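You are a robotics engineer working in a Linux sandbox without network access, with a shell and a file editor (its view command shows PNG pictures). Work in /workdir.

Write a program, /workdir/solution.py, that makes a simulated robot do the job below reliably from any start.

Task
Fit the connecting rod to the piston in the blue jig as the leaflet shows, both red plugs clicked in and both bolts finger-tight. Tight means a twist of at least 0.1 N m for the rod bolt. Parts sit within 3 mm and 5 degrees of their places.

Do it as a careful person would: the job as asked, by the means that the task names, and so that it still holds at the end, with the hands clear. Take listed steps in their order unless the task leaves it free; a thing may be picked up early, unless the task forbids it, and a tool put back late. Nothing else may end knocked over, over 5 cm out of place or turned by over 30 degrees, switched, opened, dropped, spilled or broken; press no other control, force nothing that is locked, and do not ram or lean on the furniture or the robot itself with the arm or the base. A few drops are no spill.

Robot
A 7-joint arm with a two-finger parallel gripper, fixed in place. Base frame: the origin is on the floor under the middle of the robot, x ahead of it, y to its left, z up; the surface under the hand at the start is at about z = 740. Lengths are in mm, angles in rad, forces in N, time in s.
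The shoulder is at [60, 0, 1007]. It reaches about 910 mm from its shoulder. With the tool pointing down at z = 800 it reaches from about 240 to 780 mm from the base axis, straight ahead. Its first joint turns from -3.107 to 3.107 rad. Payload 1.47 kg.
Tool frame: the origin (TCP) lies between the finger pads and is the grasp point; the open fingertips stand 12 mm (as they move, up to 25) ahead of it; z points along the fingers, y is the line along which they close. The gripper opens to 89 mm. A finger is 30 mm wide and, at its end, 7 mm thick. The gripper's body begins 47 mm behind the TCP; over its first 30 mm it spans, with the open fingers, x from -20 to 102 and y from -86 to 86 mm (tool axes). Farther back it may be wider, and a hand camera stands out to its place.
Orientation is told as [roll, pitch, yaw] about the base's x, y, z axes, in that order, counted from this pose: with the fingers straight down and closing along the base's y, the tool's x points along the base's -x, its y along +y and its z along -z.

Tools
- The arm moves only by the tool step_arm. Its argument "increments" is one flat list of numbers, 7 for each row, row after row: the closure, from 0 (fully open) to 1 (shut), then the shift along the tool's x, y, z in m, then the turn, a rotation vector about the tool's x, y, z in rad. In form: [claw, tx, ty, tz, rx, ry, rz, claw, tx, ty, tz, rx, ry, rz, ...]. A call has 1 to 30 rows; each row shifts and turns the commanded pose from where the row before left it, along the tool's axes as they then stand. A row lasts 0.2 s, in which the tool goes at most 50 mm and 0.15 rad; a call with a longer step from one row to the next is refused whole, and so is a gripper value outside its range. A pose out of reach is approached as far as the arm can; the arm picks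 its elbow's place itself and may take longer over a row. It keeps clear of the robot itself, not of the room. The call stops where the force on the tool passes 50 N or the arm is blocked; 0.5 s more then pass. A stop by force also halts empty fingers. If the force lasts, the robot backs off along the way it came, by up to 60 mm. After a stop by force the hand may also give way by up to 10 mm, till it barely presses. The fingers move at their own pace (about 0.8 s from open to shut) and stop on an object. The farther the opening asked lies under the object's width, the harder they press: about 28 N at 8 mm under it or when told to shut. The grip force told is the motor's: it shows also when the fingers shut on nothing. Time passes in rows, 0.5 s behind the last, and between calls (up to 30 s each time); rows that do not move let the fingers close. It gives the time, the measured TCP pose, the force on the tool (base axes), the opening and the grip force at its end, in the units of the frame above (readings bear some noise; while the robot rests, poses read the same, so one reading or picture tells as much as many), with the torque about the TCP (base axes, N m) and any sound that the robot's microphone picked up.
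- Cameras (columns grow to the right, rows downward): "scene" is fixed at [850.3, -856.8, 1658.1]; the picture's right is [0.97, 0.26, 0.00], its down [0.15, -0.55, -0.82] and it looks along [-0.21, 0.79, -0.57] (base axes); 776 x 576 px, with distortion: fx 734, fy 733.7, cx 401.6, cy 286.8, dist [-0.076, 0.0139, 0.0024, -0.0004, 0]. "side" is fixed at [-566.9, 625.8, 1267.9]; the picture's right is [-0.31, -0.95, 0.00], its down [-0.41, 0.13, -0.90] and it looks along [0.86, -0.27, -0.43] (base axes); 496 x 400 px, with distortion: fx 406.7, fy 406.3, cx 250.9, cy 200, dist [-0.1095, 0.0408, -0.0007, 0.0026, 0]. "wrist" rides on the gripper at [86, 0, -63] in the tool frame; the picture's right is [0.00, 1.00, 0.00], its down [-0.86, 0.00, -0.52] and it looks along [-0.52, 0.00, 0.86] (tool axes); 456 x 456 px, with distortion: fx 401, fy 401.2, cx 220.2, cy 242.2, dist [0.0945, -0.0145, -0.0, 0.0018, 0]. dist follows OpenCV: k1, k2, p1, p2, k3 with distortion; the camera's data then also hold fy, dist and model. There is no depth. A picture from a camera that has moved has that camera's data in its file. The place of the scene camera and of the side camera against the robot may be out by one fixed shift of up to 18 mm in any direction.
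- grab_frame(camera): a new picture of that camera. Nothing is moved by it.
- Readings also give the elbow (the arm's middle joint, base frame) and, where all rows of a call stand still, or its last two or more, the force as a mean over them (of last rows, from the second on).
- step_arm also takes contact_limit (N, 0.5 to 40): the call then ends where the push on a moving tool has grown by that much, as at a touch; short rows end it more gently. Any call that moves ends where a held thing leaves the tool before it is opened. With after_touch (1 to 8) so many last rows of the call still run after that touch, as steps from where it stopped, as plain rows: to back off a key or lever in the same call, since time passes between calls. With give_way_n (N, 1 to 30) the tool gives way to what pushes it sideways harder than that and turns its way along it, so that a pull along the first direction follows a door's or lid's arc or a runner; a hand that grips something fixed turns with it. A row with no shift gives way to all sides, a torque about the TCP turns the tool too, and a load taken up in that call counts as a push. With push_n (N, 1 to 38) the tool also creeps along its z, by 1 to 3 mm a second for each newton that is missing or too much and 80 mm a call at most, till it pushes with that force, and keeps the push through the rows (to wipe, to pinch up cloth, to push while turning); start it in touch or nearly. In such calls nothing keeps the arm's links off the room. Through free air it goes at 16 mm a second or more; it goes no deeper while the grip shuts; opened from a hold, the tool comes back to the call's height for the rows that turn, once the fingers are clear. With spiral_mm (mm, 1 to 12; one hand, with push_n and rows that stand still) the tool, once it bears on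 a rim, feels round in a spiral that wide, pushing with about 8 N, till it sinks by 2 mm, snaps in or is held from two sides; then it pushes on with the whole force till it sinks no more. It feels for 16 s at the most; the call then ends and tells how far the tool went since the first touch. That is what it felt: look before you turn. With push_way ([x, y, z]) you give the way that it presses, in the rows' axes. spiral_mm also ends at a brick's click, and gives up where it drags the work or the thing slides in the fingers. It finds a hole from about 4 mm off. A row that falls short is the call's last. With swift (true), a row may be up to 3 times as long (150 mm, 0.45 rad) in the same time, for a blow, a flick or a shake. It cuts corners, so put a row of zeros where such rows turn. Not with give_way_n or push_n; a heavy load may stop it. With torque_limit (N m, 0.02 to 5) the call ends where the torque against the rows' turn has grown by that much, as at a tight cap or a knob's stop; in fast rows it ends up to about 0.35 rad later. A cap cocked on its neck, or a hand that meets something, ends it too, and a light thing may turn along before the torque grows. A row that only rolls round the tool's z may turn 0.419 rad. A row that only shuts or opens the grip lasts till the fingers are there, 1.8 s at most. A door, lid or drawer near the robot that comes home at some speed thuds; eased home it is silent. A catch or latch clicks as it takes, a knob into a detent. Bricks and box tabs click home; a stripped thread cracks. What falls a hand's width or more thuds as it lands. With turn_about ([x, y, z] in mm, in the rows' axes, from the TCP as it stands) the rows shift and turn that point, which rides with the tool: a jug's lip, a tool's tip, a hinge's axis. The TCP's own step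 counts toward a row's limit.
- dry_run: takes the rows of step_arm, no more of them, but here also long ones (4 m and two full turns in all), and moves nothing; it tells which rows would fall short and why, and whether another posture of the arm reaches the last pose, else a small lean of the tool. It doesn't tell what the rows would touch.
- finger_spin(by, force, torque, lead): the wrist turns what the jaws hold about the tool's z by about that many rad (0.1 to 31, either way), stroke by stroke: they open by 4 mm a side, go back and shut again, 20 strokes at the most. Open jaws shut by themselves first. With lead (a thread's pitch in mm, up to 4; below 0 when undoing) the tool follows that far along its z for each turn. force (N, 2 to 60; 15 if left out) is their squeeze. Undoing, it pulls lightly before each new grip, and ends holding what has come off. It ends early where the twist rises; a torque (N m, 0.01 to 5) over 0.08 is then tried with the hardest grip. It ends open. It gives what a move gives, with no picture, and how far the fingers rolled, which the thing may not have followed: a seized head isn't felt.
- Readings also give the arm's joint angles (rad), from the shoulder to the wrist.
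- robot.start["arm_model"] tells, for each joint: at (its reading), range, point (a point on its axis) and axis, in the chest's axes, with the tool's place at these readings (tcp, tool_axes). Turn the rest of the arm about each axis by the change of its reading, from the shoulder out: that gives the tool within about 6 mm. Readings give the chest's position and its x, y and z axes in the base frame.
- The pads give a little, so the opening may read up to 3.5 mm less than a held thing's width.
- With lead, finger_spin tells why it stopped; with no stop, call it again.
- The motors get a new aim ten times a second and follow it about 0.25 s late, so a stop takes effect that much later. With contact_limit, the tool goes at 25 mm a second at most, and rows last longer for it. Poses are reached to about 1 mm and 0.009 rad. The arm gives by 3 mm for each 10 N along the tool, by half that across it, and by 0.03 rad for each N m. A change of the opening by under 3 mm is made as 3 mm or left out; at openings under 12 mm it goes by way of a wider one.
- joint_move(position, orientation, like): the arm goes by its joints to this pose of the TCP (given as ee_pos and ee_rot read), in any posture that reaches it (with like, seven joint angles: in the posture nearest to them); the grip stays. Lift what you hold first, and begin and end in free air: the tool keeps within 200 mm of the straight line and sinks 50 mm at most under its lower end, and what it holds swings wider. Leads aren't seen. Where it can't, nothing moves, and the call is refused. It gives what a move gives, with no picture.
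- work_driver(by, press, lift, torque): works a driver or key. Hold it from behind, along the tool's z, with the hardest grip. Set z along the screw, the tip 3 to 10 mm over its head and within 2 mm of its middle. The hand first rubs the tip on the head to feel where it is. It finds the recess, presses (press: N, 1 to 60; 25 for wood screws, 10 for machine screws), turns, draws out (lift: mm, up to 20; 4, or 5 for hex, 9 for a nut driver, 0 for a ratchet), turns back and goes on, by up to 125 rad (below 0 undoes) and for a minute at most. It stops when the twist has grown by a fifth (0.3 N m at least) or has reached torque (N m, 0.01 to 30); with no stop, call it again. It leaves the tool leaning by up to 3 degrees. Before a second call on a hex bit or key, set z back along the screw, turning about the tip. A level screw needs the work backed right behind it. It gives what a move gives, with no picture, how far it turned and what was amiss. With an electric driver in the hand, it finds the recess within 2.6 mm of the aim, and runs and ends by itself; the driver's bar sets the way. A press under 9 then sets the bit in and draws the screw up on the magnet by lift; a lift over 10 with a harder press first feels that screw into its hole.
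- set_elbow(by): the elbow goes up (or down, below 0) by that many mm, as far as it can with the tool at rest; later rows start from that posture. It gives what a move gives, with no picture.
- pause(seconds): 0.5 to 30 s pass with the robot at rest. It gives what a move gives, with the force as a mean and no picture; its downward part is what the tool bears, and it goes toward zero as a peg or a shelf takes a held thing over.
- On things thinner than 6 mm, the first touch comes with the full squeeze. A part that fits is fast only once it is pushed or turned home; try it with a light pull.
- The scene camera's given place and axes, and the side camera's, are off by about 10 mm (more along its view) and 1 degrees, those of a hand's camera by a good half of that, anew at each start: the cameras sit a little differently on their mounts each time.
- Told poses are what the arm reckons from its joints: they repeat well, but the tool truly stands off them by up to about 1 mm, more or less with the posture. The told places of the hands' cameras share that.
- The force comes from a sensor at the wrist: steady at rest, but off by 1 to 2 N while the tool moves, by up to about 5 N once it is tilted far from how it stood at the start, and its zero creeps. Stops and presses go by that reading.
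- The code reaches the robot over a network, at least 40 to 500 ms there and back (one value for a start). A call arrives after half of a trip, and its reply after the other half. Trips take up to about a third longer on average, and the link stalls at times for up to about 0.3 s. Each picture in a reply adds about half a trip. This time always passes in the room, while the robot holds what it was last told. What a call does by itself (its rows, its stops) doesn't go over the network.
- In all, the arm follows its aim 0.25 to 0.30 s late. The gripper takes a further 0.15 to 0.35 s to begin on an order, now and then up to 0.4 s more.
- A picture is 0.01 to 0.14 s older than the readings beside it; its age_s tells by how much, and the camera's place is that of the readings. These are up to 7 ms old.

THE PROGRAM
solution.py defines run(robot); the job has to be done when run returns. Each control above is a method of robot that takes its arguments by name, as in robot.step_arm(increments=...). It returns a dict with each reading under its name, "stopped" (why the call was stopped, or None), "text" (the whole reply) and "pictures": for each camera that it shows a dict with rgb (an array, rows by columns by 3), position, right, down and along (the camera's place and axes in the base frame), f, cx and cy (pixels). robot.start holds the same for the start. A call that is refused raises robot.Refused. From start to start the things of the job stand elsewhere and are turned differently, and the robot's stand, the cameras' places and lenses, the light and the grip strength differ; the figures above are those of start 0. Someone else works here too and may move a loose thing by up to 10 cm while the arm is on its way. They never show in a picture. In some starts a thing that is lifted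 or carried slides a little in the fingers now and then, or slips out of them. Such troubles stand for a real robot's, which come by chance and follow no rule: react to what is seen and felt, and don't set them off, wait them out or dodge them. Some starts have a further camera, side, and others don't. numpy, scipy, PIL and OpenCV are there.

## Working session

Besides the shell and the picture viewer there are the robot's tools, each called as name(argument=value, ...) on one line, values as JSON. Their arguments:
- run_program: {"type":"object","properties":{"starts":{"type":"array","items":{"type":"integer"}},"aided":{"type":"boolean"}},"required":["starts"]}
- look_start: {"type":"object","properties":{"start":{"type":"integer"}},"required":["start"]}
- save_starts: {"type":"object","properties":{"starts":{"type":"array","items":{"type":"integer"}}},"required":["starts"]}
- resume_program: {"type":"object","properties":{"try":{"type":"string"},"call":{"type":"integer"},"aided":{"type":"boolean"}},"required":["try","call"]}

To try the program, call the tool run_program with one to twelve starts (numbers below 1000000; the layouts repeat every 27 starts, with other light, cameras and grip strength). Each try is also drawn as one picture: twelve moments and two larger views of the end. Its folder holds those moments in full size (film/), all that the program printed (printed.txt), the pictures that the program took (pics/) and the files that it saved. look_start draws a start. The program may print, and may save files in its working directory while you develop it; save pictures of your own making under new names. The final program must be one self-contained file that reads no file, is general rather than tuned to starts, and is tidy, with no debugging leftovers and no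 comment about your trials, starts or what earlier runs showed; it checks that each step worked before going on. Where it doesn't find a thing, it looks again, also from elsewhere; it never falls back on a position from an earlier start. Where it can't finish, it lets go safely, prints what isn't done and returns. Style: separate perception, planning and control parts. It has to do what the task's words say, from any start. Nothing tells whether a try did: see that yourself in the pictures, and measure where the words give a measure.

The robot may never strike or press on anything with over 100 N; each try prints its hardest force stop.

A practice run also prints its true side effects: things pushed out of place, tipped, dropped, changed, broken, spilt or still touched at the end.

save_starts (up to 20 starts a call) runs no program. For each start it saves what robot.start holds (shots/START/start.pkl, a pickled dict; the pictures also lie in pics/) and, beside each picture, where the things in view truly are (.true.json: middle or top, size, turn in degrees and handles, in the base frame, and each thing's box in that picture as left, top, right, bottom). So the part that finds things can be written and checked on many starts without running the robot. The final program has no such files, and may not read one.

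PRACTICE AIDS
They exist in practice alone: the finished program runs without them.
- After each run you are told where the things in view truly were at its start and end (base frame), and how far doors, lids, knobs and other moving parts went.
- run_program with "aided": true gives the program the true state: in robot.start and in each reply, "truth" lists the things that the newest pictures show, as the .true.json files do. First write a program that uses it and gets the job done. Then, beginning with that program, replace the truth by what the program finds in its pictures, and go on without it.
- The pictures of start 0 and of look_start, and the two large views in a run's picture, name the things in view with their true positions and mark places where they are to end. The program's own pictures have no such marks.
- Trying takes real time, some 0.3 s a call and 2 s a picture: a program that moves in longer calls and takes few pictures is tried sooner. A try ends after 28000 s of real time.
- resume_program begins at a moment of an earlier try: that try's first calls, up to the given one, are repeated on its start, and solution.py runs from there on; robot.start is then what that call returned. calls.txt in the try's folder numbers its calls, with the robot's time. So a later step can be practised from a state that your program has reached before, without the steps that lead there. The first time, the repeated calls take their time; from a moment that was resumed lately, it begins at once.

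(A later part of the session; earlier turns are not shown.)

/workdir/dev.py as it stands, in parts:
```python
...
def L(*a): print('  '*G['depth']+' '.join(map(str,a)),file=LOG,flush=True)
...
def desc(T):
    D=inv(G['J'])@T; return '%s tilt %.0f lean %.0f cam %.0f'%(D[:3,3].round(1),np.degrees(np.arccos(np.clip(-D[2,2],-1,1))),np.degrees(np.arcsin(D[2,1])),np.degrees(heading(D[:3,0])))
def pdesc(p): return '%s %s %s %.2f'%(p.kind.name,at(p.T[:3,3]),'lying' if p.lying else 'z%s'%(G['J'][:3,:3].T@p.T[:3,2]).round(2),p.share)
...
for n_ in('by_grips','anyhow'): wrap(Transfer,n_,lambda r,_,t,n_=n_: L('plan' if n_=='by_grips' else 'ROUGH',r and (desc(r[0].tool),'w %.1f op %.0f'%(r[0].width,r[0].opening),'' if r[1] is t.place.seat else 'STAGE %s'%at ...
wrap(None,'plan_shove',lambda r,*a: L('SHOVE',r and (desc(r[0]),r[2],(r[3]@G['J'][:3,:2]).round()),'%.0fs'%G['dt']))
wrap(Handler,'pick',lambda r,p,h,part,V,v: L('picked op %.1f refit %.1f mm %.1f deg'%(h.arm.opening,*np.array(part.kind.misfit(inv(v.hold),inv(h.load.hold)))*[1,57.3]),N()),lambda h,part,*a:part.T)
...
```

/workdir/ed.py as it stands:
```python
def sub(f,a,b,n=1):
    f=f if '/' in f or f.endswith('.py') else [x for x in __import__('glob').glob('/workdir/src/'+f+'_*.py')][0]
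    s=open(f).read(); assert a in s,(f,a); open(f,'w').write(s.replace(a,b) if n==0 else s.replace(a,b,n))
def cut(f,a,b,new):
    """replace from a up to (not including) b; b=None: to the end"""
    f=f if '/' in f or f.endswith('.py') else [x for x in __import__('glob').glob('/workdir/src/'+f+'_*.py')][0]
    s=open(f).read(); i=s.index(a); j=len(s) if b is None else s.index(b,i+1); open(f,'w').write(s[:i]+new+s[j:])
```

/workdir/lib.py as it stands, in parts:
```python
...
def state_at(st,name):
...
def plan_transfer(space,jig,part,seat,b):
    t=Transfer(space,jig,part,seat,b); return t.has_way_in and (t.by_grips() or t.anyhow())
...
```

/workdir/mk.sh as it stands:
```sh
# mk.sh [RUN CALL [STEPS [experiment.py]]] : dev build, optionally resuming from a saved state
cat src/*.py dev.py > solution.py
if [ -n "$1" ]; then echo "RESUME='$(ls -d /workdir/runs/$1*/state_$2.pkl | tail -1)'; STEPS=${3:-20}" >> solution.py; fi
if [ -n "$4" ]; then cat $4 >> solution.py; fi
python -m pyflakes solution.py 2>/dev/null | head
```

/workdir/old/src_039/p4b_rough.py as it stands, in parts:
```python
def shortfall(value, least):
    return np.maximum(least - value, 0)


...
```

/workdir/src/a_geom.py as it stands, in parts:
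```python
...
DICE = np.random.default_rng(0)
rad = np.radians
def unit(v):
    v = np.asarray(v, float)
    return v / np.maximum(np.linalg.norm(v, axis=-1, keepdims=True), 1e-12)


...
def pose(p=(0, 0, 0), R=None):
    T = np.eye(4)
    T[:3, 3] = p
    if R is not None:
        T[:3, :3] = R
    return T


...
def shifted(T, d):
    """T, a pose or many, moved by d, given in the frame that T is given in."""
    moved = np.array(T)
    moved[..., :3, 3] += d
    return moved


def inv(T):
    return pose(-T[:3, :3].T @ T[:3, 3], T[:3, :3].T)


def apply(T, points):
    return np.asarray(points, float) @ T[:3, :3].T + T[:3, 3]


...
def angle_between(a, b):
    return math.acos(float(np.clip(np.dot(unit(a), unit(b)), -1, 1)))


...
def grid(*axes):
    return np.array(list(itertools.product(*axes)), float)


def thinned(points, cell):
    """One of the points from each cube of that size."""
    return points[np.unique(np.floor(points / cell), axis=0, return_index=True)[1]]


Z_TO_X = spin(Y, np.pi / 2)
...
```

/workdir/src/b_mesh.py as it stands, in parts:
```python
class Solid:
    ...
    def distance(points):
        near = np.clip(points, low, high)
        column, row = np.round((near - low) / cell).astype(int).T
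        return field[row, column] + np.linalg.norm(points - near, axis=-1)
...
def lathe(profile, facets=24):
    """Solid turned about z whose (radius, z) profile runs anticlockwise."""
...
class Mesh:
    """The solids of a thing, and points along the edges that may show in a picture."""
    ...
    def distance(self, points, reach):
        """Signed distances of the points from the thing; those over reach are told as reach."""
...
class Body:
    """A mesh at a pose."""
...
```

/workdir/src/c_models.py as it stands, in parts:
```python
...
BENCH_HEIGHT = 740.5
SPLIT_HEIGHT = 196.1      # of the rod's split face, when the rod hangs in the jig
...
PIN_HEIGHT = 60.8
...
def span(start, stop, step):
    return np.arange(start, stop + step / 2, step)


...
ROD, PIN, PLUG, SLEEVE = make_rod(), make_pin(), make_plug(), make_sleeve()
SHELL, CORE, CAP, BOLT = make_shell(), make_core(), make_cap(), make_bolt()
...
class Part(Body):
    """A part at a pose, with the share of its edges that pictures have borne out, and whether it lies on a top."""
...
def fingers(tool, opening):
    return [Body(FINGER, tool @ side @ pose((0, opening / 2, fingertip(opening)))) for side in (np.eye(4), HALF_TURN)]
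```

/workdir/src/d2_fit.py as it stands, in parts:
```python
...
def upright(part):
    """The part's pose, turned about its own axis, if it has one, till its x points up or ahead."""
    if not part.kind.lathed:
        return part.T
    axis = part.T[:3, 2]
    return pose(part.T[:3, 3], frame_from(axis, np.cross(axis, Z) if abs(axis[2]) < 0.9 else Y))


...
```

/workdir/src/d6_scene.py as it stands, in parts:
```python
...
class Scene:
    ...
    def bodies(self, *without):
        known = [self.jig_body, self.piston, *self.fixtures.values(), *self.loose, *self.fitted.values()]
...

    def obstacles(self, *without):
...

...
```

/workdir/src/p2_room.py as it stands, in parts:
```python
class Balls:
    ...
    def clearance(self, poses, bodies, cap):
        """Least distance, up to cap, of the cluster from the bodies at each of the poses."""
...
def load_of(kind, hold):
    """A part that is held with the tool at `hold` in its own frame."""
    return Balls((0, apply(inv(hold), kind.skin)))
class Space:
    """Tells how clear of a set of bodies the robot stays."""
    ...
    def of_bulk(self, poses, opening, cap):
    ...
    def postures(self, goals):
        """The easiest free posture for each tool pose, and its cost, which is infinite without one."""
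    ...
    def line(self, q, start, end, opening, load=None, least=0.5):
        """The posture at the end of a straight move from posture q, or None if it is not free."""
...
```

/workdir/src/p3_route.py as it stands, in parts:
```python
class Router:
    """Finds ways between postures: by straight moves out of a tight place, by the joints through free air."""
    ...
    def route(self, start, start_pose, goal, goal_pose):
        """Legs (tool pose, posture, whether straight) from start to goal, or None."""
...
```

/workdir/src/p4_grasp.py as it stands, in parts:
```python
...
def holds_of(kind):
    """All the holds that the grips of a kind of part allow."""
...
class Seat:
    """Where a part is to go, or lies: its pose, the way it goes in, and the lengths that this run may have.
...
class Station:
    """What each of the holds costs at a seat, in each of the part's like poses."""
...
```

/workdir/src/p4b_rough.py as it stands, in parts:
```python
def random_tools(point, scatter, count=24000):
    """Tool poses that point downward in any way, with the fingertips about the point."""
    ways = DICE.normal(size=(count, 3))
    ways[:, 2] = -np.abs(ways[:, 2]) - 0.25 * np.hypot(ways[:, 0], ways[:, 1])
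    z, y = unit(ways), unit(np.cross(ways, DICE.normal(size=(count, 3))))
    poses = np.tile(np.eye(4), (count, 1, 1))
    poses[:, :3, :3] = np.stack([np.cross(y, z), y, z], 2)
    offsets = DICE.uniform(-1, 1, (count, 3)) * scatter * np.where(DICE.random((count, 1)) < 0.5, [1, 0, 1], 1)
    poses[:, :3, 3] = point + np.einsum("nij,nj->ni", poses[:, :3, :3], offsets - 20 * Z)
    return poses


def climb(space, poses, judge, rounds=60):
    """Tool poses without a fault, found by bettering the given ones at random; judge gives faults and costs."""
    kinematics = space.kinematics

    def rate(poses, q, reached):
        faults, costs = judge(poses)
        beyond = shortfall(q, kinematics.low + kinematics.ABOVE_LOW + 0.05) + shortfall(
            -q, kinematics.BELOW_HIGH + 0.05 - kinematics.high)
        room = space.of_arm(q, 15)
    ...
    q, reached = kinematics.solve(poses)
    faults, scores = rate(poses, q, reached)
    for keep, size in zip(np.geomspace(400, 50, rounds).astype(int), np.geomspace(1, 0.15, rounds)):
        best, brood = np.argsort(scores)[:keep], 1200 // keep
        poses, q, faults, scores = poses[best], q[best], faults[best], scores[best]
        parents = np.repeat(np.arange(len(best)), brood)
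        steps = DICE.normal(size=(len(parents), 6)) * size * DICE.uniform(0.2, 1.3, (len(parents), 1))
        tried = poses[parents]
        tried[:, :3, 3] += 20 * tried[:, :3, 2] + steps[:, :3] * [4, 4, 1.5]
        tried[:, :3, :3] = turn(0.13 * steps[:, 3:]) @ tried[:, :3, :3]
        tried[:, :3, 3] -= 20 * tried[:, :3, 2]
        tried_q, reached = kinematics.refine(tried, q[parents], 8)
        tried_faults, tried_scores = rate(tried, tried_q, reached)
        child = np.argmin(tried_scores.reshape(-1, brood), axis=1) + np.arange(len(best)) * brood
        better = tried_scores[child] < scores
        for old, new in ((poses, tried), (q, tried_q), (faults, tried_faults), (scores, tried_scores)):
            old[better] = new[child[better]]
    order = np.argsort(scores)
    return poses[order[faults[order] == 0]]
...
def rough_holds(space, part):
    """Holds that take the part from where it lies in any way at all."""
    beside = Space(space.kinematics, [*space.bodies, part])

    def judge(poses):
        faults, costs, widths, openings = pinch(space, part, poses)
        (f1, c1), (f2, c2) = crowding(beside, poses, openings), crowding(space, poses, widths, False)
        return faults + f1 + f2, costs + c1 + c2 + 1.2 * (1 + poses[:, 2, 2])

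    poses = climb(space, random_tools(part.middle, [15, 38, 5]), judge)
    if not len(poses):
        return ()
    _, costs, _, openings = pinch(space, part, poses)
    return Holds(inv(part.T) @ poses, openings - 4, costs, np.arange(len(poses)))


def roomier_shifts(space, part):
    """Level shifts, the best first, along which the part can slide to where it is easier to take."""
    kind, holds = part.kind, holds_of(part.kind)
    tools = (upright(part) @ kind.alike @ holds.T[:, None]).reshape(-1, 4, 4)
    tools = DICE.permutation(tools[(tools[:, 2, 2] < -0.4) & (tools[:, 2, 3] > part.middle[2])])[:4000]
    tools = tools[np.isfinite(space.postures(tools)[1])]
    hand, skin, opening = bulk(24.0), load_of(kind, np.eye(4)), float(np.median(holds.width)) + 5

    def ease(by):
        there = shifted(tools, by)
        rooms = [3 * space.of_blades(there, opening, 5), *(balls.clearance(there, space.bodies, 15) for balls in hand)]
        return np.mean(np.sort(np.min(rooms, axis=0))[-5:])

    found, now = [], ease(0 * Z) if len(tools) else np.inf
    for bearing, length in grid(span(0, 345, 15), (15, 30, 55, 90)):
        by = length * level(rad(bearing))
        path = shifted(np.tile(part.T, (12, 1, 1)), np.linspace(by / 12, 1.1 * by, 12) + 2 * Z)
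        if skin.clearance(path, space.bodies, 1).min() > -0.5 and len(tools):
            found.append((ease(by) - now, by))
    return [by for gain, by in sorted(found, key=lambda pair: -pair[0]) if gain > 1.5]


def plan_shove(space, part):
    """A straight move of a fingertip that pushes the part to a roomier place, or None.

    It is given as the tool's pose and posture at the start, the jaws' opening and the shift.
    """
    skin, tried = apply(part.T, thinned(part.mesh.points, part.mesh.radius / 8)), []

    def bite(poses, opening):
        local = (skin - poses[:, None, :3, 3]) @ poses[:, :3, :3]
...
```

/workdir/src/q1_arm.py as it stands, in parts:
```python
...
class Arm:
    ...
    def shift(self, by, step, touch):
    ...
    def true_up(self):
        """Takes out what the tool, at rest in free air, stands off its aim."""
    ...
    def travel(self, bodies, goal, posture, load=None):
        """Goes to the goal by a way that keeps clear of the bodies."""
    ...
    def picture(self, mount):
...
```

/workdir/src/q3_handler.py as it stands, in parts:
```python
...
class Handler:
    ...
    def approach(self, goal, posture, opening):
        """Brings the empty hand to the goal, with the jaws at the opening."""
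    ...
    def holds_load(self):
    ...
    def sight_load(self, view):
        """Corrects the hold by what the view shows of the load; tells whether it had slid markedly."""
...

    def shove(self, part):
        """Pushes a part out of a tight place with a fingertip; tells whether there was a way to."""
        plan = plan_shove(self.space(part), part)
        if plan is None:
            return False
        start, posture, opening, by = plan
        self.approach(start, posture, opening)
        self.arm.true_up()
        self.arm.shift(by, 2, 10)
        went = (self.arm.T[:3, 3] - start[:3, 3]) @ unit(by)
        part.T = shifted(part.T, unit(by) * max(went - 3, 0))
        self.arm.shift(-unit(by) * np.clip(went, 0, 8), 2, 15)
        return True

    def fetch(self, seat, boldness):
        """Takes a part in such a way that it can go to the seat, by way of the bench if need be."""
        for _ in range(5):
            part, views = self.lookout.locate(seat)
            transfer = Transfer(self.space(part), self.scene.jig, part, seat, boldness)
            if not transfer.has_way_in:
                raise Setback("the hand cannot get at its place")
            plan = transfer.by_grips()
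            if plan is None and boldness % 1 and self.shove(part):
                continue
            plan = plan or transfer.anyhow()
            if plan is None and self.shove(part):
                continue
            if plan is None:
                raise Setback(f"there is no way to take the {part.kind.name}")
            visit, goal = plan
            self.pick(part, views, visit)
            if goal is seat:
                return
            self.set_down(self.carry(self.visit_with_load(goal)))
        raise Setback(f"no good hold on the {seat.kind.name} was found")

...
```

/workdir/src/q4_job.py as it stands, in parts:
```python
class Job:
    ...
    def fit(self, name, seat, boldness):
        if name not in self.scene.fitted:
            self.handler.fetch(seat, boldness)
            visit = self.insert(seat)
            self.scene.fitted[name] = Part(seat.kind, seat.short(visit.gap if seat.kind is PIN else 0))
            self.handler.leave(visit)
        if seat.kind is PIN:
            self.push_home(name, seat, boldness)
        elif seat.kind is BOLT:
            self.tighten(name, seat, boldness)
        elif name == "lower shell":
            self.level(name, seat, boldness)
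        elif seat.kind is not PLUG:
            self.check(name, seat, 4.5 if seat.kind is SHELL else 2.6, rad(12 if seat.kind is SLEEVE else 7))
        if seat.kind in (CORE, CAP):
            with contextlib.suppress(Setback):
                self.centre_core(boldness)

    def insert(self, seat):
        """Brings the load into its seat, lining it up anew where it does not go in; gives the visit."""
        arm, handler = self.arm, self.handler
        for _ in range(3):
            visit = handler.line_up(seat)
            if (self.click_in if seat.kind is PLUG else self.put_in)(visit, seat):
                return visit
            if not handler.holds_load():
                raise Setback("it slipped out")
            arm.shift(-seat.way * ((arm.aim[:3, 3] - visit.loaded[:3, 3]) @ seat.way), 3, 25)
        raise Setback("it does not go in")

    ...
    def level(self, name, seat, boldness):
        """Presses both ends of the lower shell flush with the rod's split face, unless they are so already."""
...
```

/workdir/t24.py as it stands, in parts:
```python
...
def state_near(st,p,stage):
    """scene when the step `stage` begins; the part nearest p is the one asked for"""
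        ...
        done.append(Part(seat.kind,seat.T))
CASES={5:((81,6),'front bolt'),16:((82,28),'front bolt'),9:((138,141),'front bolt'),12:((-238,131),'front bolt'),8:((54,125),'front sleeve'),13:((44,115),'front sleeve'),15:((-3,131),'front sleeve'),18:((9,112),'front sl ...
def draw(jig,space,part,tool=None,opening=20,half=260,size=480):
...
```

```bash
cd /workdir; cat src/p3_route.py | sed -n 1,130p; grep -n "def thinned" -A12 src/*.py | head -30; grep -n "def upright" -A14 src/*.py; grep -n "class Mesh" -A45 src/b_mesh.py; cat ed.py
```

```text
class Router:
    """Finds ways between postures: by straight moves out of a tight place, by the joints through free air."""

    AIR = 11.0
    EFFORT = np.array([1.0, 1.0, 0.6, 0.8, 0.5, 0.6, 0.25])

    def __init__(self, space, opening, load):
        self.space, self.opening, self.load = space, opening, load
        self.kinematics = space.kinematics

    def exits(self, q, T):
        """Ways into free air of one straight move each. A way is a list of poses with their postures."""
        home = heading(self.kinematics.shoulder - T[:3, 3])
        slanting = [unit(level(home + rad(aside)) + rise * Z)
                    for rise in (1.0, 3.0, 0.2) for aside in (0, 45, -45, 90, -90, 135, -135)]
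        found = []
        for way in (Z, -T[:3, 2], *slanting):
            if len(found) >= 6:
                break
            here, posture = T, q
            for length in (40, 100, 180, 270):
                there = shifted(T, way * length)
                here, posture = there, self.space.line(posture, here, there, self.opening, self.load, 2.5)
                if posture is None:
                    break
                if self.space.margins(posture[None], self.opening, self.load)[0] > self.AIR:
                    found.append([(there, posture)])
        return found

    def crooked_exits(self, q, T):
        """Ways into free air of several straight moves, found by growing a tree of short moves at random."""
        poses, postures, parents = T[None], q[None], np.array([0])
        room = self.space.margins(postures, self.opening, self.load, poses)
        floor, shares, count = min(room[0] - 0.3, 0.5), np.arange(1, 7) / 6, 80
        for _ in range(45):
            heights = poses[:, 2, 3] - BENCH_HEIGHT
            if np.any((room > self.AIR) & (heights > 290)):
                break
            marks = (poses[:, :3] @ [[0, 90], [0, 0], [0, -90], [1, 1]]).reshape(-1, 6) // 30
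            _, cell, crowd = np.unique(marks, axis=0, return_inverse=True, return_counts=True)
            odds = np.exp(room / 6 + np.minimum(heights, 300) / 35) / crowd[cell.ravel()] ** 1.5
            origins = DICE.choice(len(poses), count, p=odds / odds.sum())
            shifts = 36 * unit(DICE.normal(size=(count, 3)) + 0.4 * Z)
            turns = DICE.normal(size=(count, 3)) * DICE.uniform(0, 0.12, (count, 1))
            tried = np.repeat(poses[origins], len(shares), axis=0)
            tried[:, :3, 3] += (shifts[:, None] * shares[:, None]).reshape(-1, 3)
            tried[:, :3, :3] = turn((turns[:, None] * shares[:, None]).reshape(-1, 3)) @ tried[:, :3, :3]
            before = np.repeat(postures[origins], len(shares), axis=0)
            reached, valid = self.kinematics.refine(tried, before, 10)
            margins = self.space.margins(reached, self.opening, self.load, tried)
            valid &= self.kinematics.within_limits(reached) & (np.abs(reached - before).max(1) < 0.5)
            valid &= margins > np.repeat(np.clip(room[origins] - 0.7, floor, 3), len(shares))
            lengths = np.cumprod(valid.reshape(count, -1), axis=1).sum(1)
            ends = (np.arange(count) * len(shares) + lengths - 1)[lengths > 0]
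            poses, postures, room, parents = (np.concatenate(pair) for pair in (
                (poses, tried[ends]), (postures, reached[ends]), (room, margins[ends]), (parents, origins[lengths > 0])))
        found = []
        for end in [i for i in np.argsort(-poses[:, 2, 3]) if room[i] > self.AIR][:2]:
            chain = [end]
            while chain[0]:
                chain.insert(0, parents[chain[0]])
            way = self._straightened([(poses[i], postures[i]) for i in chain])
            found += [way[:n] for n in range(1, len(way) + 1)
                      if self.space.margins(way[n - 1][1][None], self.opening, self.load)[0] > self.AIR]
        return found

    def _straightened(self, chain):
        """The chain's links after the first, without those that a straight move can skip."""
        way, at = [], 0
        while at < len(chain) - 1:
            here, q = chain[at]
            at = next((i for i in range(min(at + 8, len(chain) - 1), at + 1, -1)
                       if self.space.line(q, here, chain[i][0], self.opening, self.load, 3) is not None), at + 1)
            way.append(chain[at])
        return way

    def is_free(self, a, b):
        path = np.linspace(a, b, 2 + int(np.sum(np.abs(b - a) * self.EFFORT) / 0.02))
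        return all(self.space.margins(q, self.opening, self.load).min() > self.AIR - 1 for q in (path[::9], path))

    def hubs(self, a, b, aside):
        """Drawn-in postures in free air, with the tool down or with the wrist as in a or b."""
        faces = np.linspace(a[0] + 0.7 * a[2], b[0] + 0.7 * b[2], 3)
        found = []
        for (lean, elbow), by in itertools.product(((-0.48, 1.8), (-0.3, 1.95), (-0.1, 1.65)), aside):
            found += [[face + by, lean, 0, elbow, 0, np.pi - lean - elbow, (a[6] + b[6]) / 2] for face in faces]
            found += [[face + by, lean, 0, elbow, *end[4:]] for face, end in zip(faces[::2], (a, b))]
        found = np.array(found)
        found = found[(self.space.margins(found, self.opening, self.load) > self.AIR) & (np.abs(found[:, 0]) < 2.6)]
        return list(zip(self.kinematics.forward(found)[0], found))

    def route(self, start, start_pose, goal, goal_pose):
        """Legs (tool pose, posture, whether straight) from start to goal, or None."""
        if self.is_free(start, goal):
            return [(goal_pose, goal, False)]
        ends = [(start_pose, start), (goal_pose, goal)]
        outs, ins = self.exits(start, start_pose), self.exits(goal, goal_pose)
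        legs = self._search(ends, outs, ins, self.hubs(start, goal, [0]))
        return legs or self._search(ends, outs + self.crooked_exits(start, start_pose),
                                    ins + self.crooked_exits(goal, goal_pose), self.hubs(start, goal, [0, -0.9, 0.9]))

    def _search(self, ends, outs, ins, hubs):
        nodes = [*ends, *(way[-1] for way in outs + ins), *hubs]
        q = np.array([posture for _, posture in nodes])
        cost = np.abs(q[:, None] - q) @ self.EFFORT + 0.4
        for end in (0, 1):
            if self.space.margins(q[end][None], self.opening, self.load)[0] < self.AIR - 1:
                cost[end] = cost[:, end] = np.inf
        known = {(0, 2 + i): [(*link, True) for link in way] for i, way in enumerate(outs)}
        known.update({(2 + len(outs) + i, 1): [(*link, True) for link in [*way[-2::-1], ends[1]]]
                      for i, way in enumerate(ins)})
        for (i, j), legs in known.items():
            cost[i, j] = np.abs(q[i] - q[j]) @ self.EFFORT + 0.4 * len(legs)
        cost[0, 1] = np.inf
        while True:
            lengths, before = csgraph.dijkstra(cost, indices=0, return_predecessors=True)
            if not np.isfinite(lengths[1]):
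                return None
            path = [1]
            while path[0] != 0:
                path.insert(0, before[path[0]])
            for i, j in zip(path, path[1:]):
                if (i, j) not in known and not self.is_free(q[i], q[j]):
                    cost[i, j] = np.inf
                    break
                known.setdefault((i, j), [(*nodes[j], False)])
            else:
                return [leg for edge in zip(path, path[1:]) for leg in known[edge]]


src/a_geom.py:117:def thinned(points, cell):
src/a_geom.py-118-    """One of the points from each cube of that size."""
src/a_geom.py-119-    return points[np.unique(np.floor(points / cell), axis=0, return_index=True)[1]]
src/a_geom.py-120-
src/a_geom.py-121-
src/a_geom.py-122-Z_TO_X = spin(Y, np.pi / 2)
src/a_geom.py-123-HALF_TURN = spin(Z, np.pi)
src/a_geom.py-124-UPSIDE_DOWN = spin(X, np.pi)
src/a_geom.py-125-
src/a_geom.py-126-
src/d2_fit.py:67:def upright(part):
src/d2_fit.py-68-    """The part's pose, turned about its own axis, if it has one, till its x points up or ahead."""
src/d2_fit.py-69-    if not part.kind.lathed:
src/d2_fit.py-70-        return part.T
src/d2_fit.py-71-    axis = part.T[:3, 2]
src/d2_fit.py-72-    return pose(part.T[:3, 3], frame_from(axis, np.cross(axis, Z) if abs(axis[2]) < 0.9 else Y))
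src/d2_fit.py-73-
src/d2_fit.py-74-
src/d2_fit.py-75-def best_fit(kind, starts, views, others, freedom, reaches=(10, 5, 3, 2), pivot=None):
src/d2_fit.py-76-    """The part, fitted from each of the starting poses, that the views bear out best."""
src/d2_fit.py-77-    parts = []
src/d2_fit.py-78-    for start, roll in itertools.product(starts, kind.rolls):
src/d2_fit.py-79-        own = freedom
src/d2_fit.py-80-        if kind.lathed:
src/d2_fit.py-81-            along = np.outer(*[np.concatenate([np.zeros(3), start[:3, 2]])] * 2)
100:class Mesh:
101-    """The solids of a thing, and points along the edges that may show in a picture."""
102-
103-    def __init__(self, solids, marks=(), spacing=2.0):
104-        self.solids = solids
105-        self.triangles = np.concatenate([s.triangles for s in solids])
106-        self.normals = self._normals(self.triangles)
107-        edges = np.concatenate([self._edges(s.triangles) for s in solids] + list(marks))
108-        a, b, first, second = edges.transpose(1, 0, 2)
109-        length = np.linalg.norm(b - a, axis=1)
110-        counts = np.maximum(1, np.round(length / spacing)).astype(int)
111-        which = np.repeat(np.arange(len(edges)), counts)
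112-        share = np.concatenate([(np.arange(n) + 0.5) / n for n in counts])
113-        self.points = a[which] + share[:, None] * (b - a)[which]
114-        self.tangents = unit(b - a)[which]
115-        self.lengths = (length / counts)[which]
116-        self.sides = np.stack([first, second])[:, which]
117-        bend = np.sum(first * second, axis=1)
118-        self.sharp = ((bend < math.cos(rad(28))) | (bend > 0.99999))[which]
119-        self.corners = np.unique(self.triangles.reshape(-1, 3).round(3), axis=0)
120-        self.low, self.high = self.corners.min(0), self.corners.max(0)
121-        self.middle = (self.low + self.high) / 2
122-        self.radius = np.linalg.norm(self.corners - self.middle, axis=1).max()
123-
124-    @staticmethod
125-    def _normals(t):
126-        return unit(np.cross(t[:, 1] - t[:, 0], t[:, 2] - t[:, 0]))
127-
128-    @classmethod
129-    def _edges(cls, triangles):
130-        """Rows of: both ends of an edge and the normals of its two faces."""
131-        seen, edges = {}, []
132-        for corners, normal in zip(triangles, cls._normals(triangles)):
133-            keys = [tuple(c) for c in corners.round(4) + 0.0]
134-            for i, j in ((0, 1), (1, 2), (2, 0)):
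135-                other = seen.get((keys[j], keys[i]))
136-                seen[keys[i], keys[j]] = normal
137-                if other is not None and np.dot(other, normal) < 0.9999:
138-                    edges.append([corners[i], corners[j], normal, other])
139-        return np.array(edges)
140-
141-    def distance(self, points, reach):
142-        """Signed distances of the points from the thing; those over reach are told as reach."""
143-        flat = points.reshape(-1, 3)
144-        found = np.full(len(flat), float(reach))
145-        near = np.flatnonzero(in_box(flat, self.low - reach, self.high + reach))
def sub(f,a,b,n=1):
    f=f if '/' in f or f.endswith('.py') else [x for x in __import__('glob').glob('/workdir/src/'+f+'_*.py')][0]
    s=open(f).read(); assert a in s,(f,a); open(f,'w').write(s.replace(a,b) if n==0 else s.replace(a,b,n))
def cut(f,a,b,new):
    """replace from a up to (not including) b; b=None: to the end"""
    f=f if '/' in f or f.endswith('.py') else [x for x in __import__('glob').glob('/workdir/src/'+f+'_*.py')][0]
    s=open(f).read(); i=s.index(a); j=len(s) if b is None else s.index(b,i+1); open(f,'w').write(s[:i]+new+s[j:])
```

```bash
cd /workdir; cp -r src old/src_043; cat > /tmp/e.py <<'E'
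import sys; sys.path.insert(0,'/workdir')
from ed import *
F='/workdir/src/p4b_rough.py'
cut(F,'def random_tools','def climb','''def random_tools(point, nose, scatter, count=24000):
    """Tool poses that point downward in any way, with the nose, a point in the tool's frame, about the point."""
    ways = DICE.normal(size=(count, 3))
    ways[:, 2] = -np.abs(ways[:, 2]) - 0.25 * np.hypot(ways[:, 0], ways[:, 1])
    z, y = unit(ways), unit(np.cross(ways, DICE.normal(size=(count, 3))))
    poses = np.tile(np.eye(4), (count, 1, 1))
    poses[:, :3, :3] = np.stack([np.cross(y, z), y, z], 2)
    offsets = DICE.uniform(-1, 1, (count, 3)) * scatter * np.where(DICE.random((count, 1)) < 0.5, [1, 0, 1], 1)
    poses[:, :3, 3] = point + np.einsum("nij,nj->ni", poses[:, :3, :3], offsets - nose)
    return poses


''')
sub(F,'def climb(space, poses, judge, rounds=60):','def climb(space, poses, nose, judge, rounds=60):')
sub(F,'''        tried[:, :3, 3] += 20 * tried[:, :3, 2] + steps[:, :3] * [4, 4, 1.5]''','''        tried[:, :3, 3] += tried[:, :3, :3] @ nose + steps[:, :3] * [4, 4, 1.5]''')
sub(F,'''        tried[:, :3, 3] -= 20 * tried[:, :3, 2]''','''        tried[:, :3, 3] -= tried[:, :3, :3] @ nose''')
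sub(F,'climb(space, random_tools(part.middle, [15, 38, 5]), judge)','climb(space, random_tools(part.middle, NOSE, [15, 38, 5]), NOSE, judge)')
s=open(F).read(); open(F,'w').write('NOSE = 20 * Z\nROD_END = Mesh([lathe([(0, -12), (18.2, -12), (18.2, 12), (0, 12)], 32)], spacing=4)\n\n\n'+s)
cut(F,'def plan_shove',None,'''def within_grasp(space, part):
    """Whether one of the grips that are known for the part can get at it."""
    return np.isfinite(Station(space, Seat(part.kind, upright(part)), holds_of(part.kind)).least).any()


class Fingertips:
    """Pushes with the fingers; half of a push is of use too."""

    load, nose, shortest, firm, sway = None, NOSE, 0.0, 2.3, 3

    def __init__(self, opening):
        self.opening, self.bodies = opening, fingers(np.eye(4), opening)

    def starts(self, part, way):
        return random_tools(part.middle - 10 * way, self.nose, [15, 3 + 0.6 * self.opening, 8], 10000)

    def crowding(self, space, poses):
        return crowding(space, poses, np.full(len(poses), self.opening))


class RodEnd(Fingertips):
    """Pushes with the small end of the rod, which reaches where the fingers cannot."""

    shortest, firm, sway = 0.8, 3.0, 7

    def __init__(self, hold, opening):
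        end = Body(ROD_END, inv(hold) @ pose((0, 0, PIN_HEIGHT - SPLIT_HEIGHT)) @ Z_TO_X)
        self.opening, self.bodies, self.nose = opening, [end], end.middle
        self.load, self.up = load_of(ROD, hold), inv(hold)[:3, 2]

    def starts(self, part, way):
        poses = random_tools(part.middle - 26 * way + 14 * Z, self.nose, [6, 6, 6], 20000)
        return poses[poses[:, 2, :3] @ self.up > 0.6]

    def crowding(self, space, poses):
        faults, costs = super().crowding(space, poses)
        room = self.load.clearance(shifted(poses, 4 * Z), space.bodies, 7)
        slant = np.arccos(np.clip(poses[:, 2, :3] @ self.up, -1, 1))
        faults += shortfall(room, 4) + shortfall(self.load.clearance(poses, space.bodies, 3), 2.5)
        return faults + 10 * shortfall(rad(45), slant), costs + 0.5 * (7 - room) + 2 * slant ** 2


def plan_shove(space, part, pushers):
    """A straight move of one of the pushers that brings the part to a roomier place, or None.

    It is given as the pusher, the tool's pose and posture at the start, and the shift.
    """
    skin, tried = apply(part.T, thinned(part.mesh.points, part.mesh.radius / 8)), []

    def bite(pusher, poses):
        local = (skin - poses[:, None, :3, 3]) @ poses[:, :3, :3]
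        return -np.min([body.mesh.distance(apply(inv(body.T), local), 12).min(1) for body in pusher.bodies], axis=0)

    def judge(poses, pusher, by):
        way, sway = unit(by), pusher.sway * np.cross(unit(by), Z)
        needed = max(17 * way, pusher.shortest * by, key=np.linalg.norm)
        faults, costs = np.mean([pusher.crowding(space, shifted(poses, share * needed)) for share in (0, 0.5, 1)], 0)
        onward = sum(pusher.crowding(space, shifted(poses, share * by))[0] for share in (0.7, 1.05))
        bites = np.min([bite(pusher, shifted(poses, (6 + pusher.sway) * way + side * sway)) for side in (1, -1)], 0)
        faults = 2 * faults + shortfall(-bite(pusher, poses), pusher.sway - 1) + shortfall(bites, pusher.firm)
        return faults, costs - bites + np.sqrt(onward)

    for by in roomier_shifts(space, part):
        if len(tried) < 5 and all(angle_between(by, other) > rad(25) for other in tried):
            tried.append(by)
            for pusher in pushers:
                way, length = unit(by), np.linalg.norm(by) + pusher.sway
                poses = climb(space, pusher.starts(part, way), pusher.nose, lambda poses: judge(poses, pusher, by), 40)[:10]
                starts = [(T, q) for T, q, cost in zip(poses, *space.postures(poses)) if np.isfinite(cost)]
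                for run, (T, q) in itertools.product(np.arange(length, max(14, pusher.shortest * length), -3), starts):
                    if space.line(q, T, shifted(T, run * way), pusher.opening, pusher.load) is not None:
                        return pusher, T, q, run * way
    return None


''')
E
python /tmp/e.py; cat > t39.py <<'E'
__name__='x'; exec(open('/workdir/t24.py').read())
def rs(r): return ''.join('L' if l[2] else 'J' for l in r) if r else 'NOROUTE'
ims=[]
for st in map(int,sys.argv[1:]):
    p,stage=CASES[st]; jig,sp0,rod,rseat=state_at(st,'rod'); plan=plan_transfer(sp0,jig,rod,rseat,0); v=plan[0]; K=sp0.kinematics
    _,late,part,seat=state_near(st,np.array(p),stage)
    space=Space(K,[b for b in sp0.bodies[:-1] if not(isinstance(b,Part) and np.linalg.norm(b.middle-part.middle)<1)])
    t=time.time(); sh=roomier_shifts(space,part); print(st,'hold',desc(v.tool,jig),'shifts',[((b@jig[:3,:2]).round().astype(int).tolist(),within_grasp(late,Part(part.kind,shifted(part.T,b)))) for b in sh[:8]],'%.0fs'%(time.time()-t),flush=True)
    t=time.time(); r=plan_shove(space,part,[RodEnd(v.hold,24.)])
    if not r: print(st,'NO RAKE %.0fs'%(time.time()-t),flush=True); continue
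    pu,T,q,by=r; R=inv(jig)@T@inv(v.hold)
    print(st,'rake',(by@jig[:3,:2]).round(),desc(T,jig),'rod z',R[:3,2].round(2),'x',R[:3,0].round(2),'end',apply(inv(jig)@T,pu.nose).round(1),'bulk',[round(space.of_bulk(shifted(T,s*by)[None],24.,20)[0]) for s in(0,.5,1)],'load',[round(pu.load.clearance(shifted(T,s*by+10*Z)[None],space.bodies,20)[0]) for s in(0,.5,1)],'%.0fs'%(time.time()-t),rs(Router(Space(K,[*space.bodies,part]),24.,pu.load).route(v.loaded_q,v.loaded,q,T)),'grasp after',within_grasp(late,Part(part.kind,shifted(part.T,by-pu.sway*unit(by)))),flush=True)
    ims.append(draw(jig,Space(K,[*space.bodies[:-1],Part(ROD,T@inv(v.hold))]),part,T,24,size=400))
if ims: cv2.imwrite('v/a%s.png'%sys.argv[1],np.hstack(ims))
E
export OMP_NUM_THREADS=1 OPENBLAS_NUM_THREADS=1; (timeout 560 python t39.py 13 9 8 > v/t39.txt 2>&1 &) ; timeout 560 python t39.py 15 18 12; cat v/t39.txt
```

```text
15 hold tilt  0 lean   0 cam   71 shifts [([-90, 0], np.True_), ([-53, -14], np.True_), ([-87, -23], np.True_), ([-48, -27], np.True_), ([-78, -45], np.True_), ([-55, 0], np.True_), ([48, -28], np.True_), ([21, -21], np.True_)] 29s
15 rake [-97.   0.] tilt 36 lean  10 cam  180 rod z [-0.55 -0.21  0.81] x [-0.12  0.98  0.18] end [ 26.  129.6  23. ] bulk [8, 8, 7] load [9, 13, 13] 91s JL grasp after True
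18 hold tilt  0 lean   0 cam   96 shifts [([-55, 0], np.True_), ([-90, 0], np.True_), ([-53, 14], np.True_), ([-30, 0], np.False_), ([-29, 8], np.False_), ([-87, -23], np.True_), ([-26, 15], np.False_), ([-29, -8], np.False_)] 15s
18 rake [-50.  -0.] tilt 20 lean  15 cam  -70 rod z [ 0.32 -0.11  0.94] x [-0.89 -0.39  0.25] end [ 37.8 114.3  27. ] bulk [6, 8, 7] load [7, 14, 2] 107s LJJL grasp after True
12 hold tilt  0 lean   0 cam   79 shifts [([-55, 0], np.False_), ([-90, 0], np.False_), ([14, 4], np.False_), ([-14, 4], np.False_)] 3s
12 rake [-62.   0.] tilt 21 lean  12 cam  137 rod z [ 0.07 -0.36  0.93] x [0.71 0.67 0.21] end [-216.8  136.    23.2] bulk [20, 20, 9] load [7, 7, 7] 58s JL grasp after False
13 hold tilt  0 lean   0 cam   95 shifts [([13, -7], np.False_), ([15, 0], np.False_), ([11, -11], np.False_), ([8, -13], np.False_), ([14, -4], np.False_), ([26, -15], np.False_), ([14, 4], np.False_), ([4, -14], np.False_)] 28s
13 rake [ 19. -11.] tilt 19 lean   0 cam  -32 rod z [ 0.28 -0.18  0.94] x [-0.53 -0.85  0.  ] end [ 18.7 129.1  20.9] bulk [8, 14, 19] load [13, 13, 4] 118s LJL grasp after False
9 hold tilt  0 lean   0 cam   82 shifts [([90, 0], np.True_), ([53, -14], np.False_), ([55, 0], np.False_), ([48, -28], np.True_), ([-87, -23], np.False_), ([21, -21], np.False_), ([15, -26], np.False_), ([30, 0], np.False_)] 5s
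9 rake [97. -0.] tilt 12 lean -11 cam   -7 rod z [ 0.07 -0.2   0.98] x [-0.15 -0.97 -0.19] end [115.8 127.6  22.9] bulk [8, 8, 8] load [13, 13, 13] 69s JL grasp after True
8 hold tilt  0 lean  -0 cam  105 shifts [([13, -8], np.False_), ([11, -11], np.False_), ([4, -14], np.False_), ([7, -13], np.False_), ([0, -15], np.False_), ([-4, -14], np.False_), ([-90, 0], np.True_), ([14, -4], np.False_)] 22s
```

```bash
cd /workdir; cat > /tmp/e.py <<'E'
import sys; sys.path.insert(0,'/workdir')
from ed import *
F='/workdir/src/p4b_rough.py'
sub(F,'(15, 30, 55, 90)):','(15, 30, 55, 90, 125)):')
sub(F,'np.tile(part.T, (12, 1, 1)), np.linspace(by / 12, 1.1 * by, 12)','np.tile(part.T, (16, 1, 1)), np.linspace(by / 16, 1.1 * by, 16)')
sub(F,'def plan_shove(space, part, pushers):\n    """A straight move of one of the pushers that brings the part to a roomier place, or None.','def plan_shove(space, part, shifts, pushers):\n    """A straight move of one of the pushers that moves the part by one of the shifts, or None.')
sub(F,'''    for by in roomier_shifts(space, part):
        if len(tried) < 5 and all(angle_between(by, other) > rad(25) for other in tried):
            tried.append(by)
            for pusher in pushers:
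                way, length = unit(by), np.linalg.norm(by) + pusher.sway
                poses = climb(space, pusher.starts(part, way), pusher.nose, lambda poses: judge(poses, pusher, by), 40)[:10]
                starts = [(T, q) for T, q, cost in zip(poses, *space.postures(poses)) if np.isfinite(cost)]
                for run, (T, q) in itertools.product(np.arange(length, max(14, pusher.shortest * length), -3), starts):
                    if space.line(q, T, shifted(T, run * way), pusher.opening, pusher.load) is not None:
                        return pusher, T, q, run * way
    return None
''','''    def unlike_the_others(by):
        return all(np.linalg.norm(by - other) > 0.4 * np.linalg.norm(other) for other in tried)

    for by in itertools.islice(filter(unlike_the_others, shifts), 5):
        tried.append(by)
        for pusher in pushers:
            way, length = unit(by), np.linalg.norm(by) + pusher.sway
            poses = climb(space, pusher.starts(part, way), pusher.nose, lambda poses: judge(poses, pusher, by), 40)[:10]
            starts = [(T, q) for T, q, cost in zip(poses, *space.postures(poses)) if np.isfinite(cost)]
            for run, (T, q) in itertools.product(np.arange(length, max(14, pusher.shortest * length), -3), starts):
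                if space.line(q, T, shifted(T, run * way), pusher.opening, pusher.load) is not None:
                    return pusher, T, q, run * way
    return None
''')
sub(F,'''        return faults + 10 * shortfall(rad(45), slant), costs + 0.5 * (7 - room) + 2 * slant ** 2''','''        height = (poses[:, :3, :3] @ self.nose + poses[:, :3, 3])[:, 2] - BENCH_HEIGHT
        return faults + 10 * shortfall(rad(45), slant), costs + 0.5 * (7 - room) + 2 * slant ** 2 + height''')
sub(F,'''def within_grasp(space, part):
    """Whether one of the grips that are known for the part can get at it."""
    return np.isfinite(Station(space, Seat(part.kind, upright(part)), holds_of(part.kind)).least).any()''','''def within_grasp(space, part, by=0.0):
    """Whether one of the grips that are known for the part could get at it, were it shifted so far."""
    return np.isfinite(Station(space, Seat(part.kind, shifted(upright(part), by)), holds_of(part.kind)).least).any()''')
cut('q3','    def shove(self, part):','    def fetch','''    def shove(self, part, wanted=None):
        """Pushes a part out of a tight place, by a shift that is wanted; tells whether there was a way to."""
        arm, load, space = self.arm, self.load, self.space(part)
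        pushers = [RodEnd(load.hold, load.origin.width)] if load else [Fingertips(0.0), Fingertips(88.0)]
        plan = plan_shove(space, part, filter(wanted or np.any, roomier_shifts(space, part)), pushers)
        if plan is None:
            return False
        pusher, start, posture, by = plan
        if load:
            arm.travel(self.scene.obstacles(), start, posture, load.balls)
        else:
            self.approach(start, posture, pusher.opening)
        arm.true_up()
        arm.shift(by, 2, 8)
        went = (arm.T[:3, 3] - start[:3, 3]) @ unit(by)
        part.T = shifted(part.T, unit(by) * max(went - pusher.sway, 0))
        arm.shift(-unit(by) * np.clip(went, 0, 8), 2, 15)
        return True

''')
sub('q4','''            self.handler.fetch(seat, boldness)
''','''            self.handler.fetch(seat, boldness)
            if seat.kind is ROD:
                self.rake_out()
''')
sub('q4','''    def insert(self, seat):''','''    def rake_out(self):
        """Pushes the parts that the fingers could not get at into the open, with the rod that is in the hand."""
        scene, handler = self.scene, self.handler
        built = [Part(seat.kind, seat.T) for seat in self.seats.values() if seat.kind is not BOLT]
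        later = Space(self.arm.kinematics, [*scene.obstacles(*scene.loose), *built])
        for part in scene.loose:
            if part.lying and not within_grasp(later, part) and handler.holds_load():
                handler.sight_load(self.lookout.picture())
                with contextlib.suppress(Setback):
                    handler.shove(part, lambda by: within_grasp(later, part, 0.8 * by) and within_grasp(later, part, by))

    def insert(self, seat):''')
sub('dev.py',"L('SHOVE',r and (desc(r[0]),r[2],(r[3]@G['J'][:3,:2]).round())","L('SHOVE',pdesc(a[1]),r and (desc(r[1]),r[0].opening,(r[3]@G['J'][:3,:2]).round())")
sub('t39.py','''    t=time.time(); sh=roomier''','''    #''')
sub('t39.py','plan_shove(space,part,[RodEnd(v.hold,24.)])','plan_shove(space,part,filter(lambda by:within_grasp(late,part,.8*by) and within_grasp(late,part,by),roomier_shifts(space,part)),[RodEnd(v.hold,24.)])')
E
python /tmp/e.py; grep -n "def shifted" -A6 src/a_geom.py;  export OMP_NUM_THREADS=1 OPENBLAS_NUM_THREADS=1; (timeout 570 python t39.py 13 8 5 > v/t39.txt 2>&1 &) ; timeout 570 python t39.py 18 12 16 15; cat v/t39.txt
```

```text
55:def shifted(T, d):
56-    """T, a pose or many, moved by d, given in the frame that T is given in."""
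57-    moved = np.array(T)
58-    moved[..., :3, 3] += d
59-    return moved
60-
61-
18 rake [-50.  -0.] tilt 18 lean  13 cam  -67 rod z [ 0.29 -0.1   0.95] x [-0.88 -0.42  0.22] end [ 37.7 113.6  23. ] bulk [7, 7, 5] load [8, 13, 1] 132s LJJL grasp after True
12 NO RAKE 3s
16 NO RAKE 302s
15 rake [-97.   0.] tilt 37 lean   9 cam -177 rod z [-0.57 -0.21  0.79] x [-0.16  0.98  0.15] end [ 26.3 130.9  22.2] bulk [6, 6, 6] load [12, 13, 13] 103s JL grasp after True
13 NO RAKE 36s
8 NO RAKE 136s
5 rake [  -0. -132.] tilt 12 lean   7 cam  176 rod z [-0.18 -0.12  0.98] x [0.05 0.99 0.13] end [90.1 46.1 21.9] bulk [19, 17, 20] load [4, 4, 11] 119s JL grasp after True
8 rake [  6. -21.] tilt 19 lean  18 cam -155 rod z [ 0.22 -0.25  0.94] x [-0.38  0.87  0.31] end [ 39.  141.4  25.4] bulk [7, 18, 20] load [4, 9, 7] 115s LJL grasp after False
```

```bash
cd /workdir; cat > t40.py <<'E'
__name__='x'; exec(open('/workdir/t24.py').read())
ims=[]
for st in map(int,sys.argv[1:]):
    p,stage=CASES[st]; jig,space,part,seat=state_near(st,np.array(p),'rod'); _,late,_,_=state_near(st,np.array(p),'front bolt')
    late=Space(late.kinematics,[b for b in late.bodies[:-1] if not getattr(b,'lying',False)])
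    im=draw(jig,space,part,half=230,size=460)[:460].copy(); c=apply(inv(jig),part.middle); skin=load_of(part.kind,np.eye(4))
    for bearing,length in grid(span(0,345,15),(30,55,90,125)):
        by=length*level(rad(bearing)); path=shifted(np.tile(part.T,(16,1,1)),np.linspace(by/16,1.1*by,16)+2*Z)
        if skin.clearance(path,space.bodies,1).min()>-.5:
            e=apply(inv(jig),part.middle+by); cv2.circle(im,(int(e[0]-c[0]+230),int(230-e[1])),3,(0,200,0) if within_grasp(late,part,by) else (255,0,255),-1)
    ims.append(im)
cv2.imwrite('v/a.png',np.hstack(ims))
E
export OMP_NUM_THREADS=1 OPENBLAS_NUM_THREADS=1; time python t40.py 13 8 12
```

```text
real	2m37.459s
user	2m32.877s
sys	0m2.284s
```

View /workdir/v/a.png

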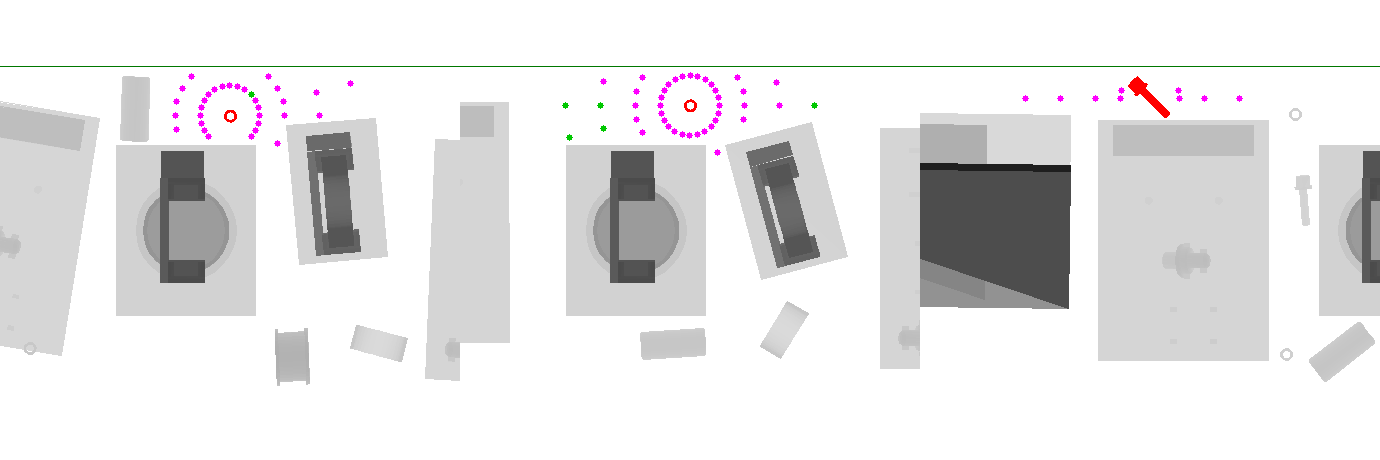

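```bash
cd /workdir; cat > /tmp/e.py <<'E'
import sys; sys.path.insert(0,'/workdir')
from ed import *
sub('q4','''                    handler.shove(part, lambda by: within_grasp(later, part, 0.8 * by) and within_grasp(later, part, by))
''','''                    if not handler.shove(part, lambda by: all(within_grasp(later, part, by * s) for s in (1, 0.8))):
                        handler.shove(part)
''')
E
python /tmp/e.py; sh mk.sh
```

```text
(no output)
```

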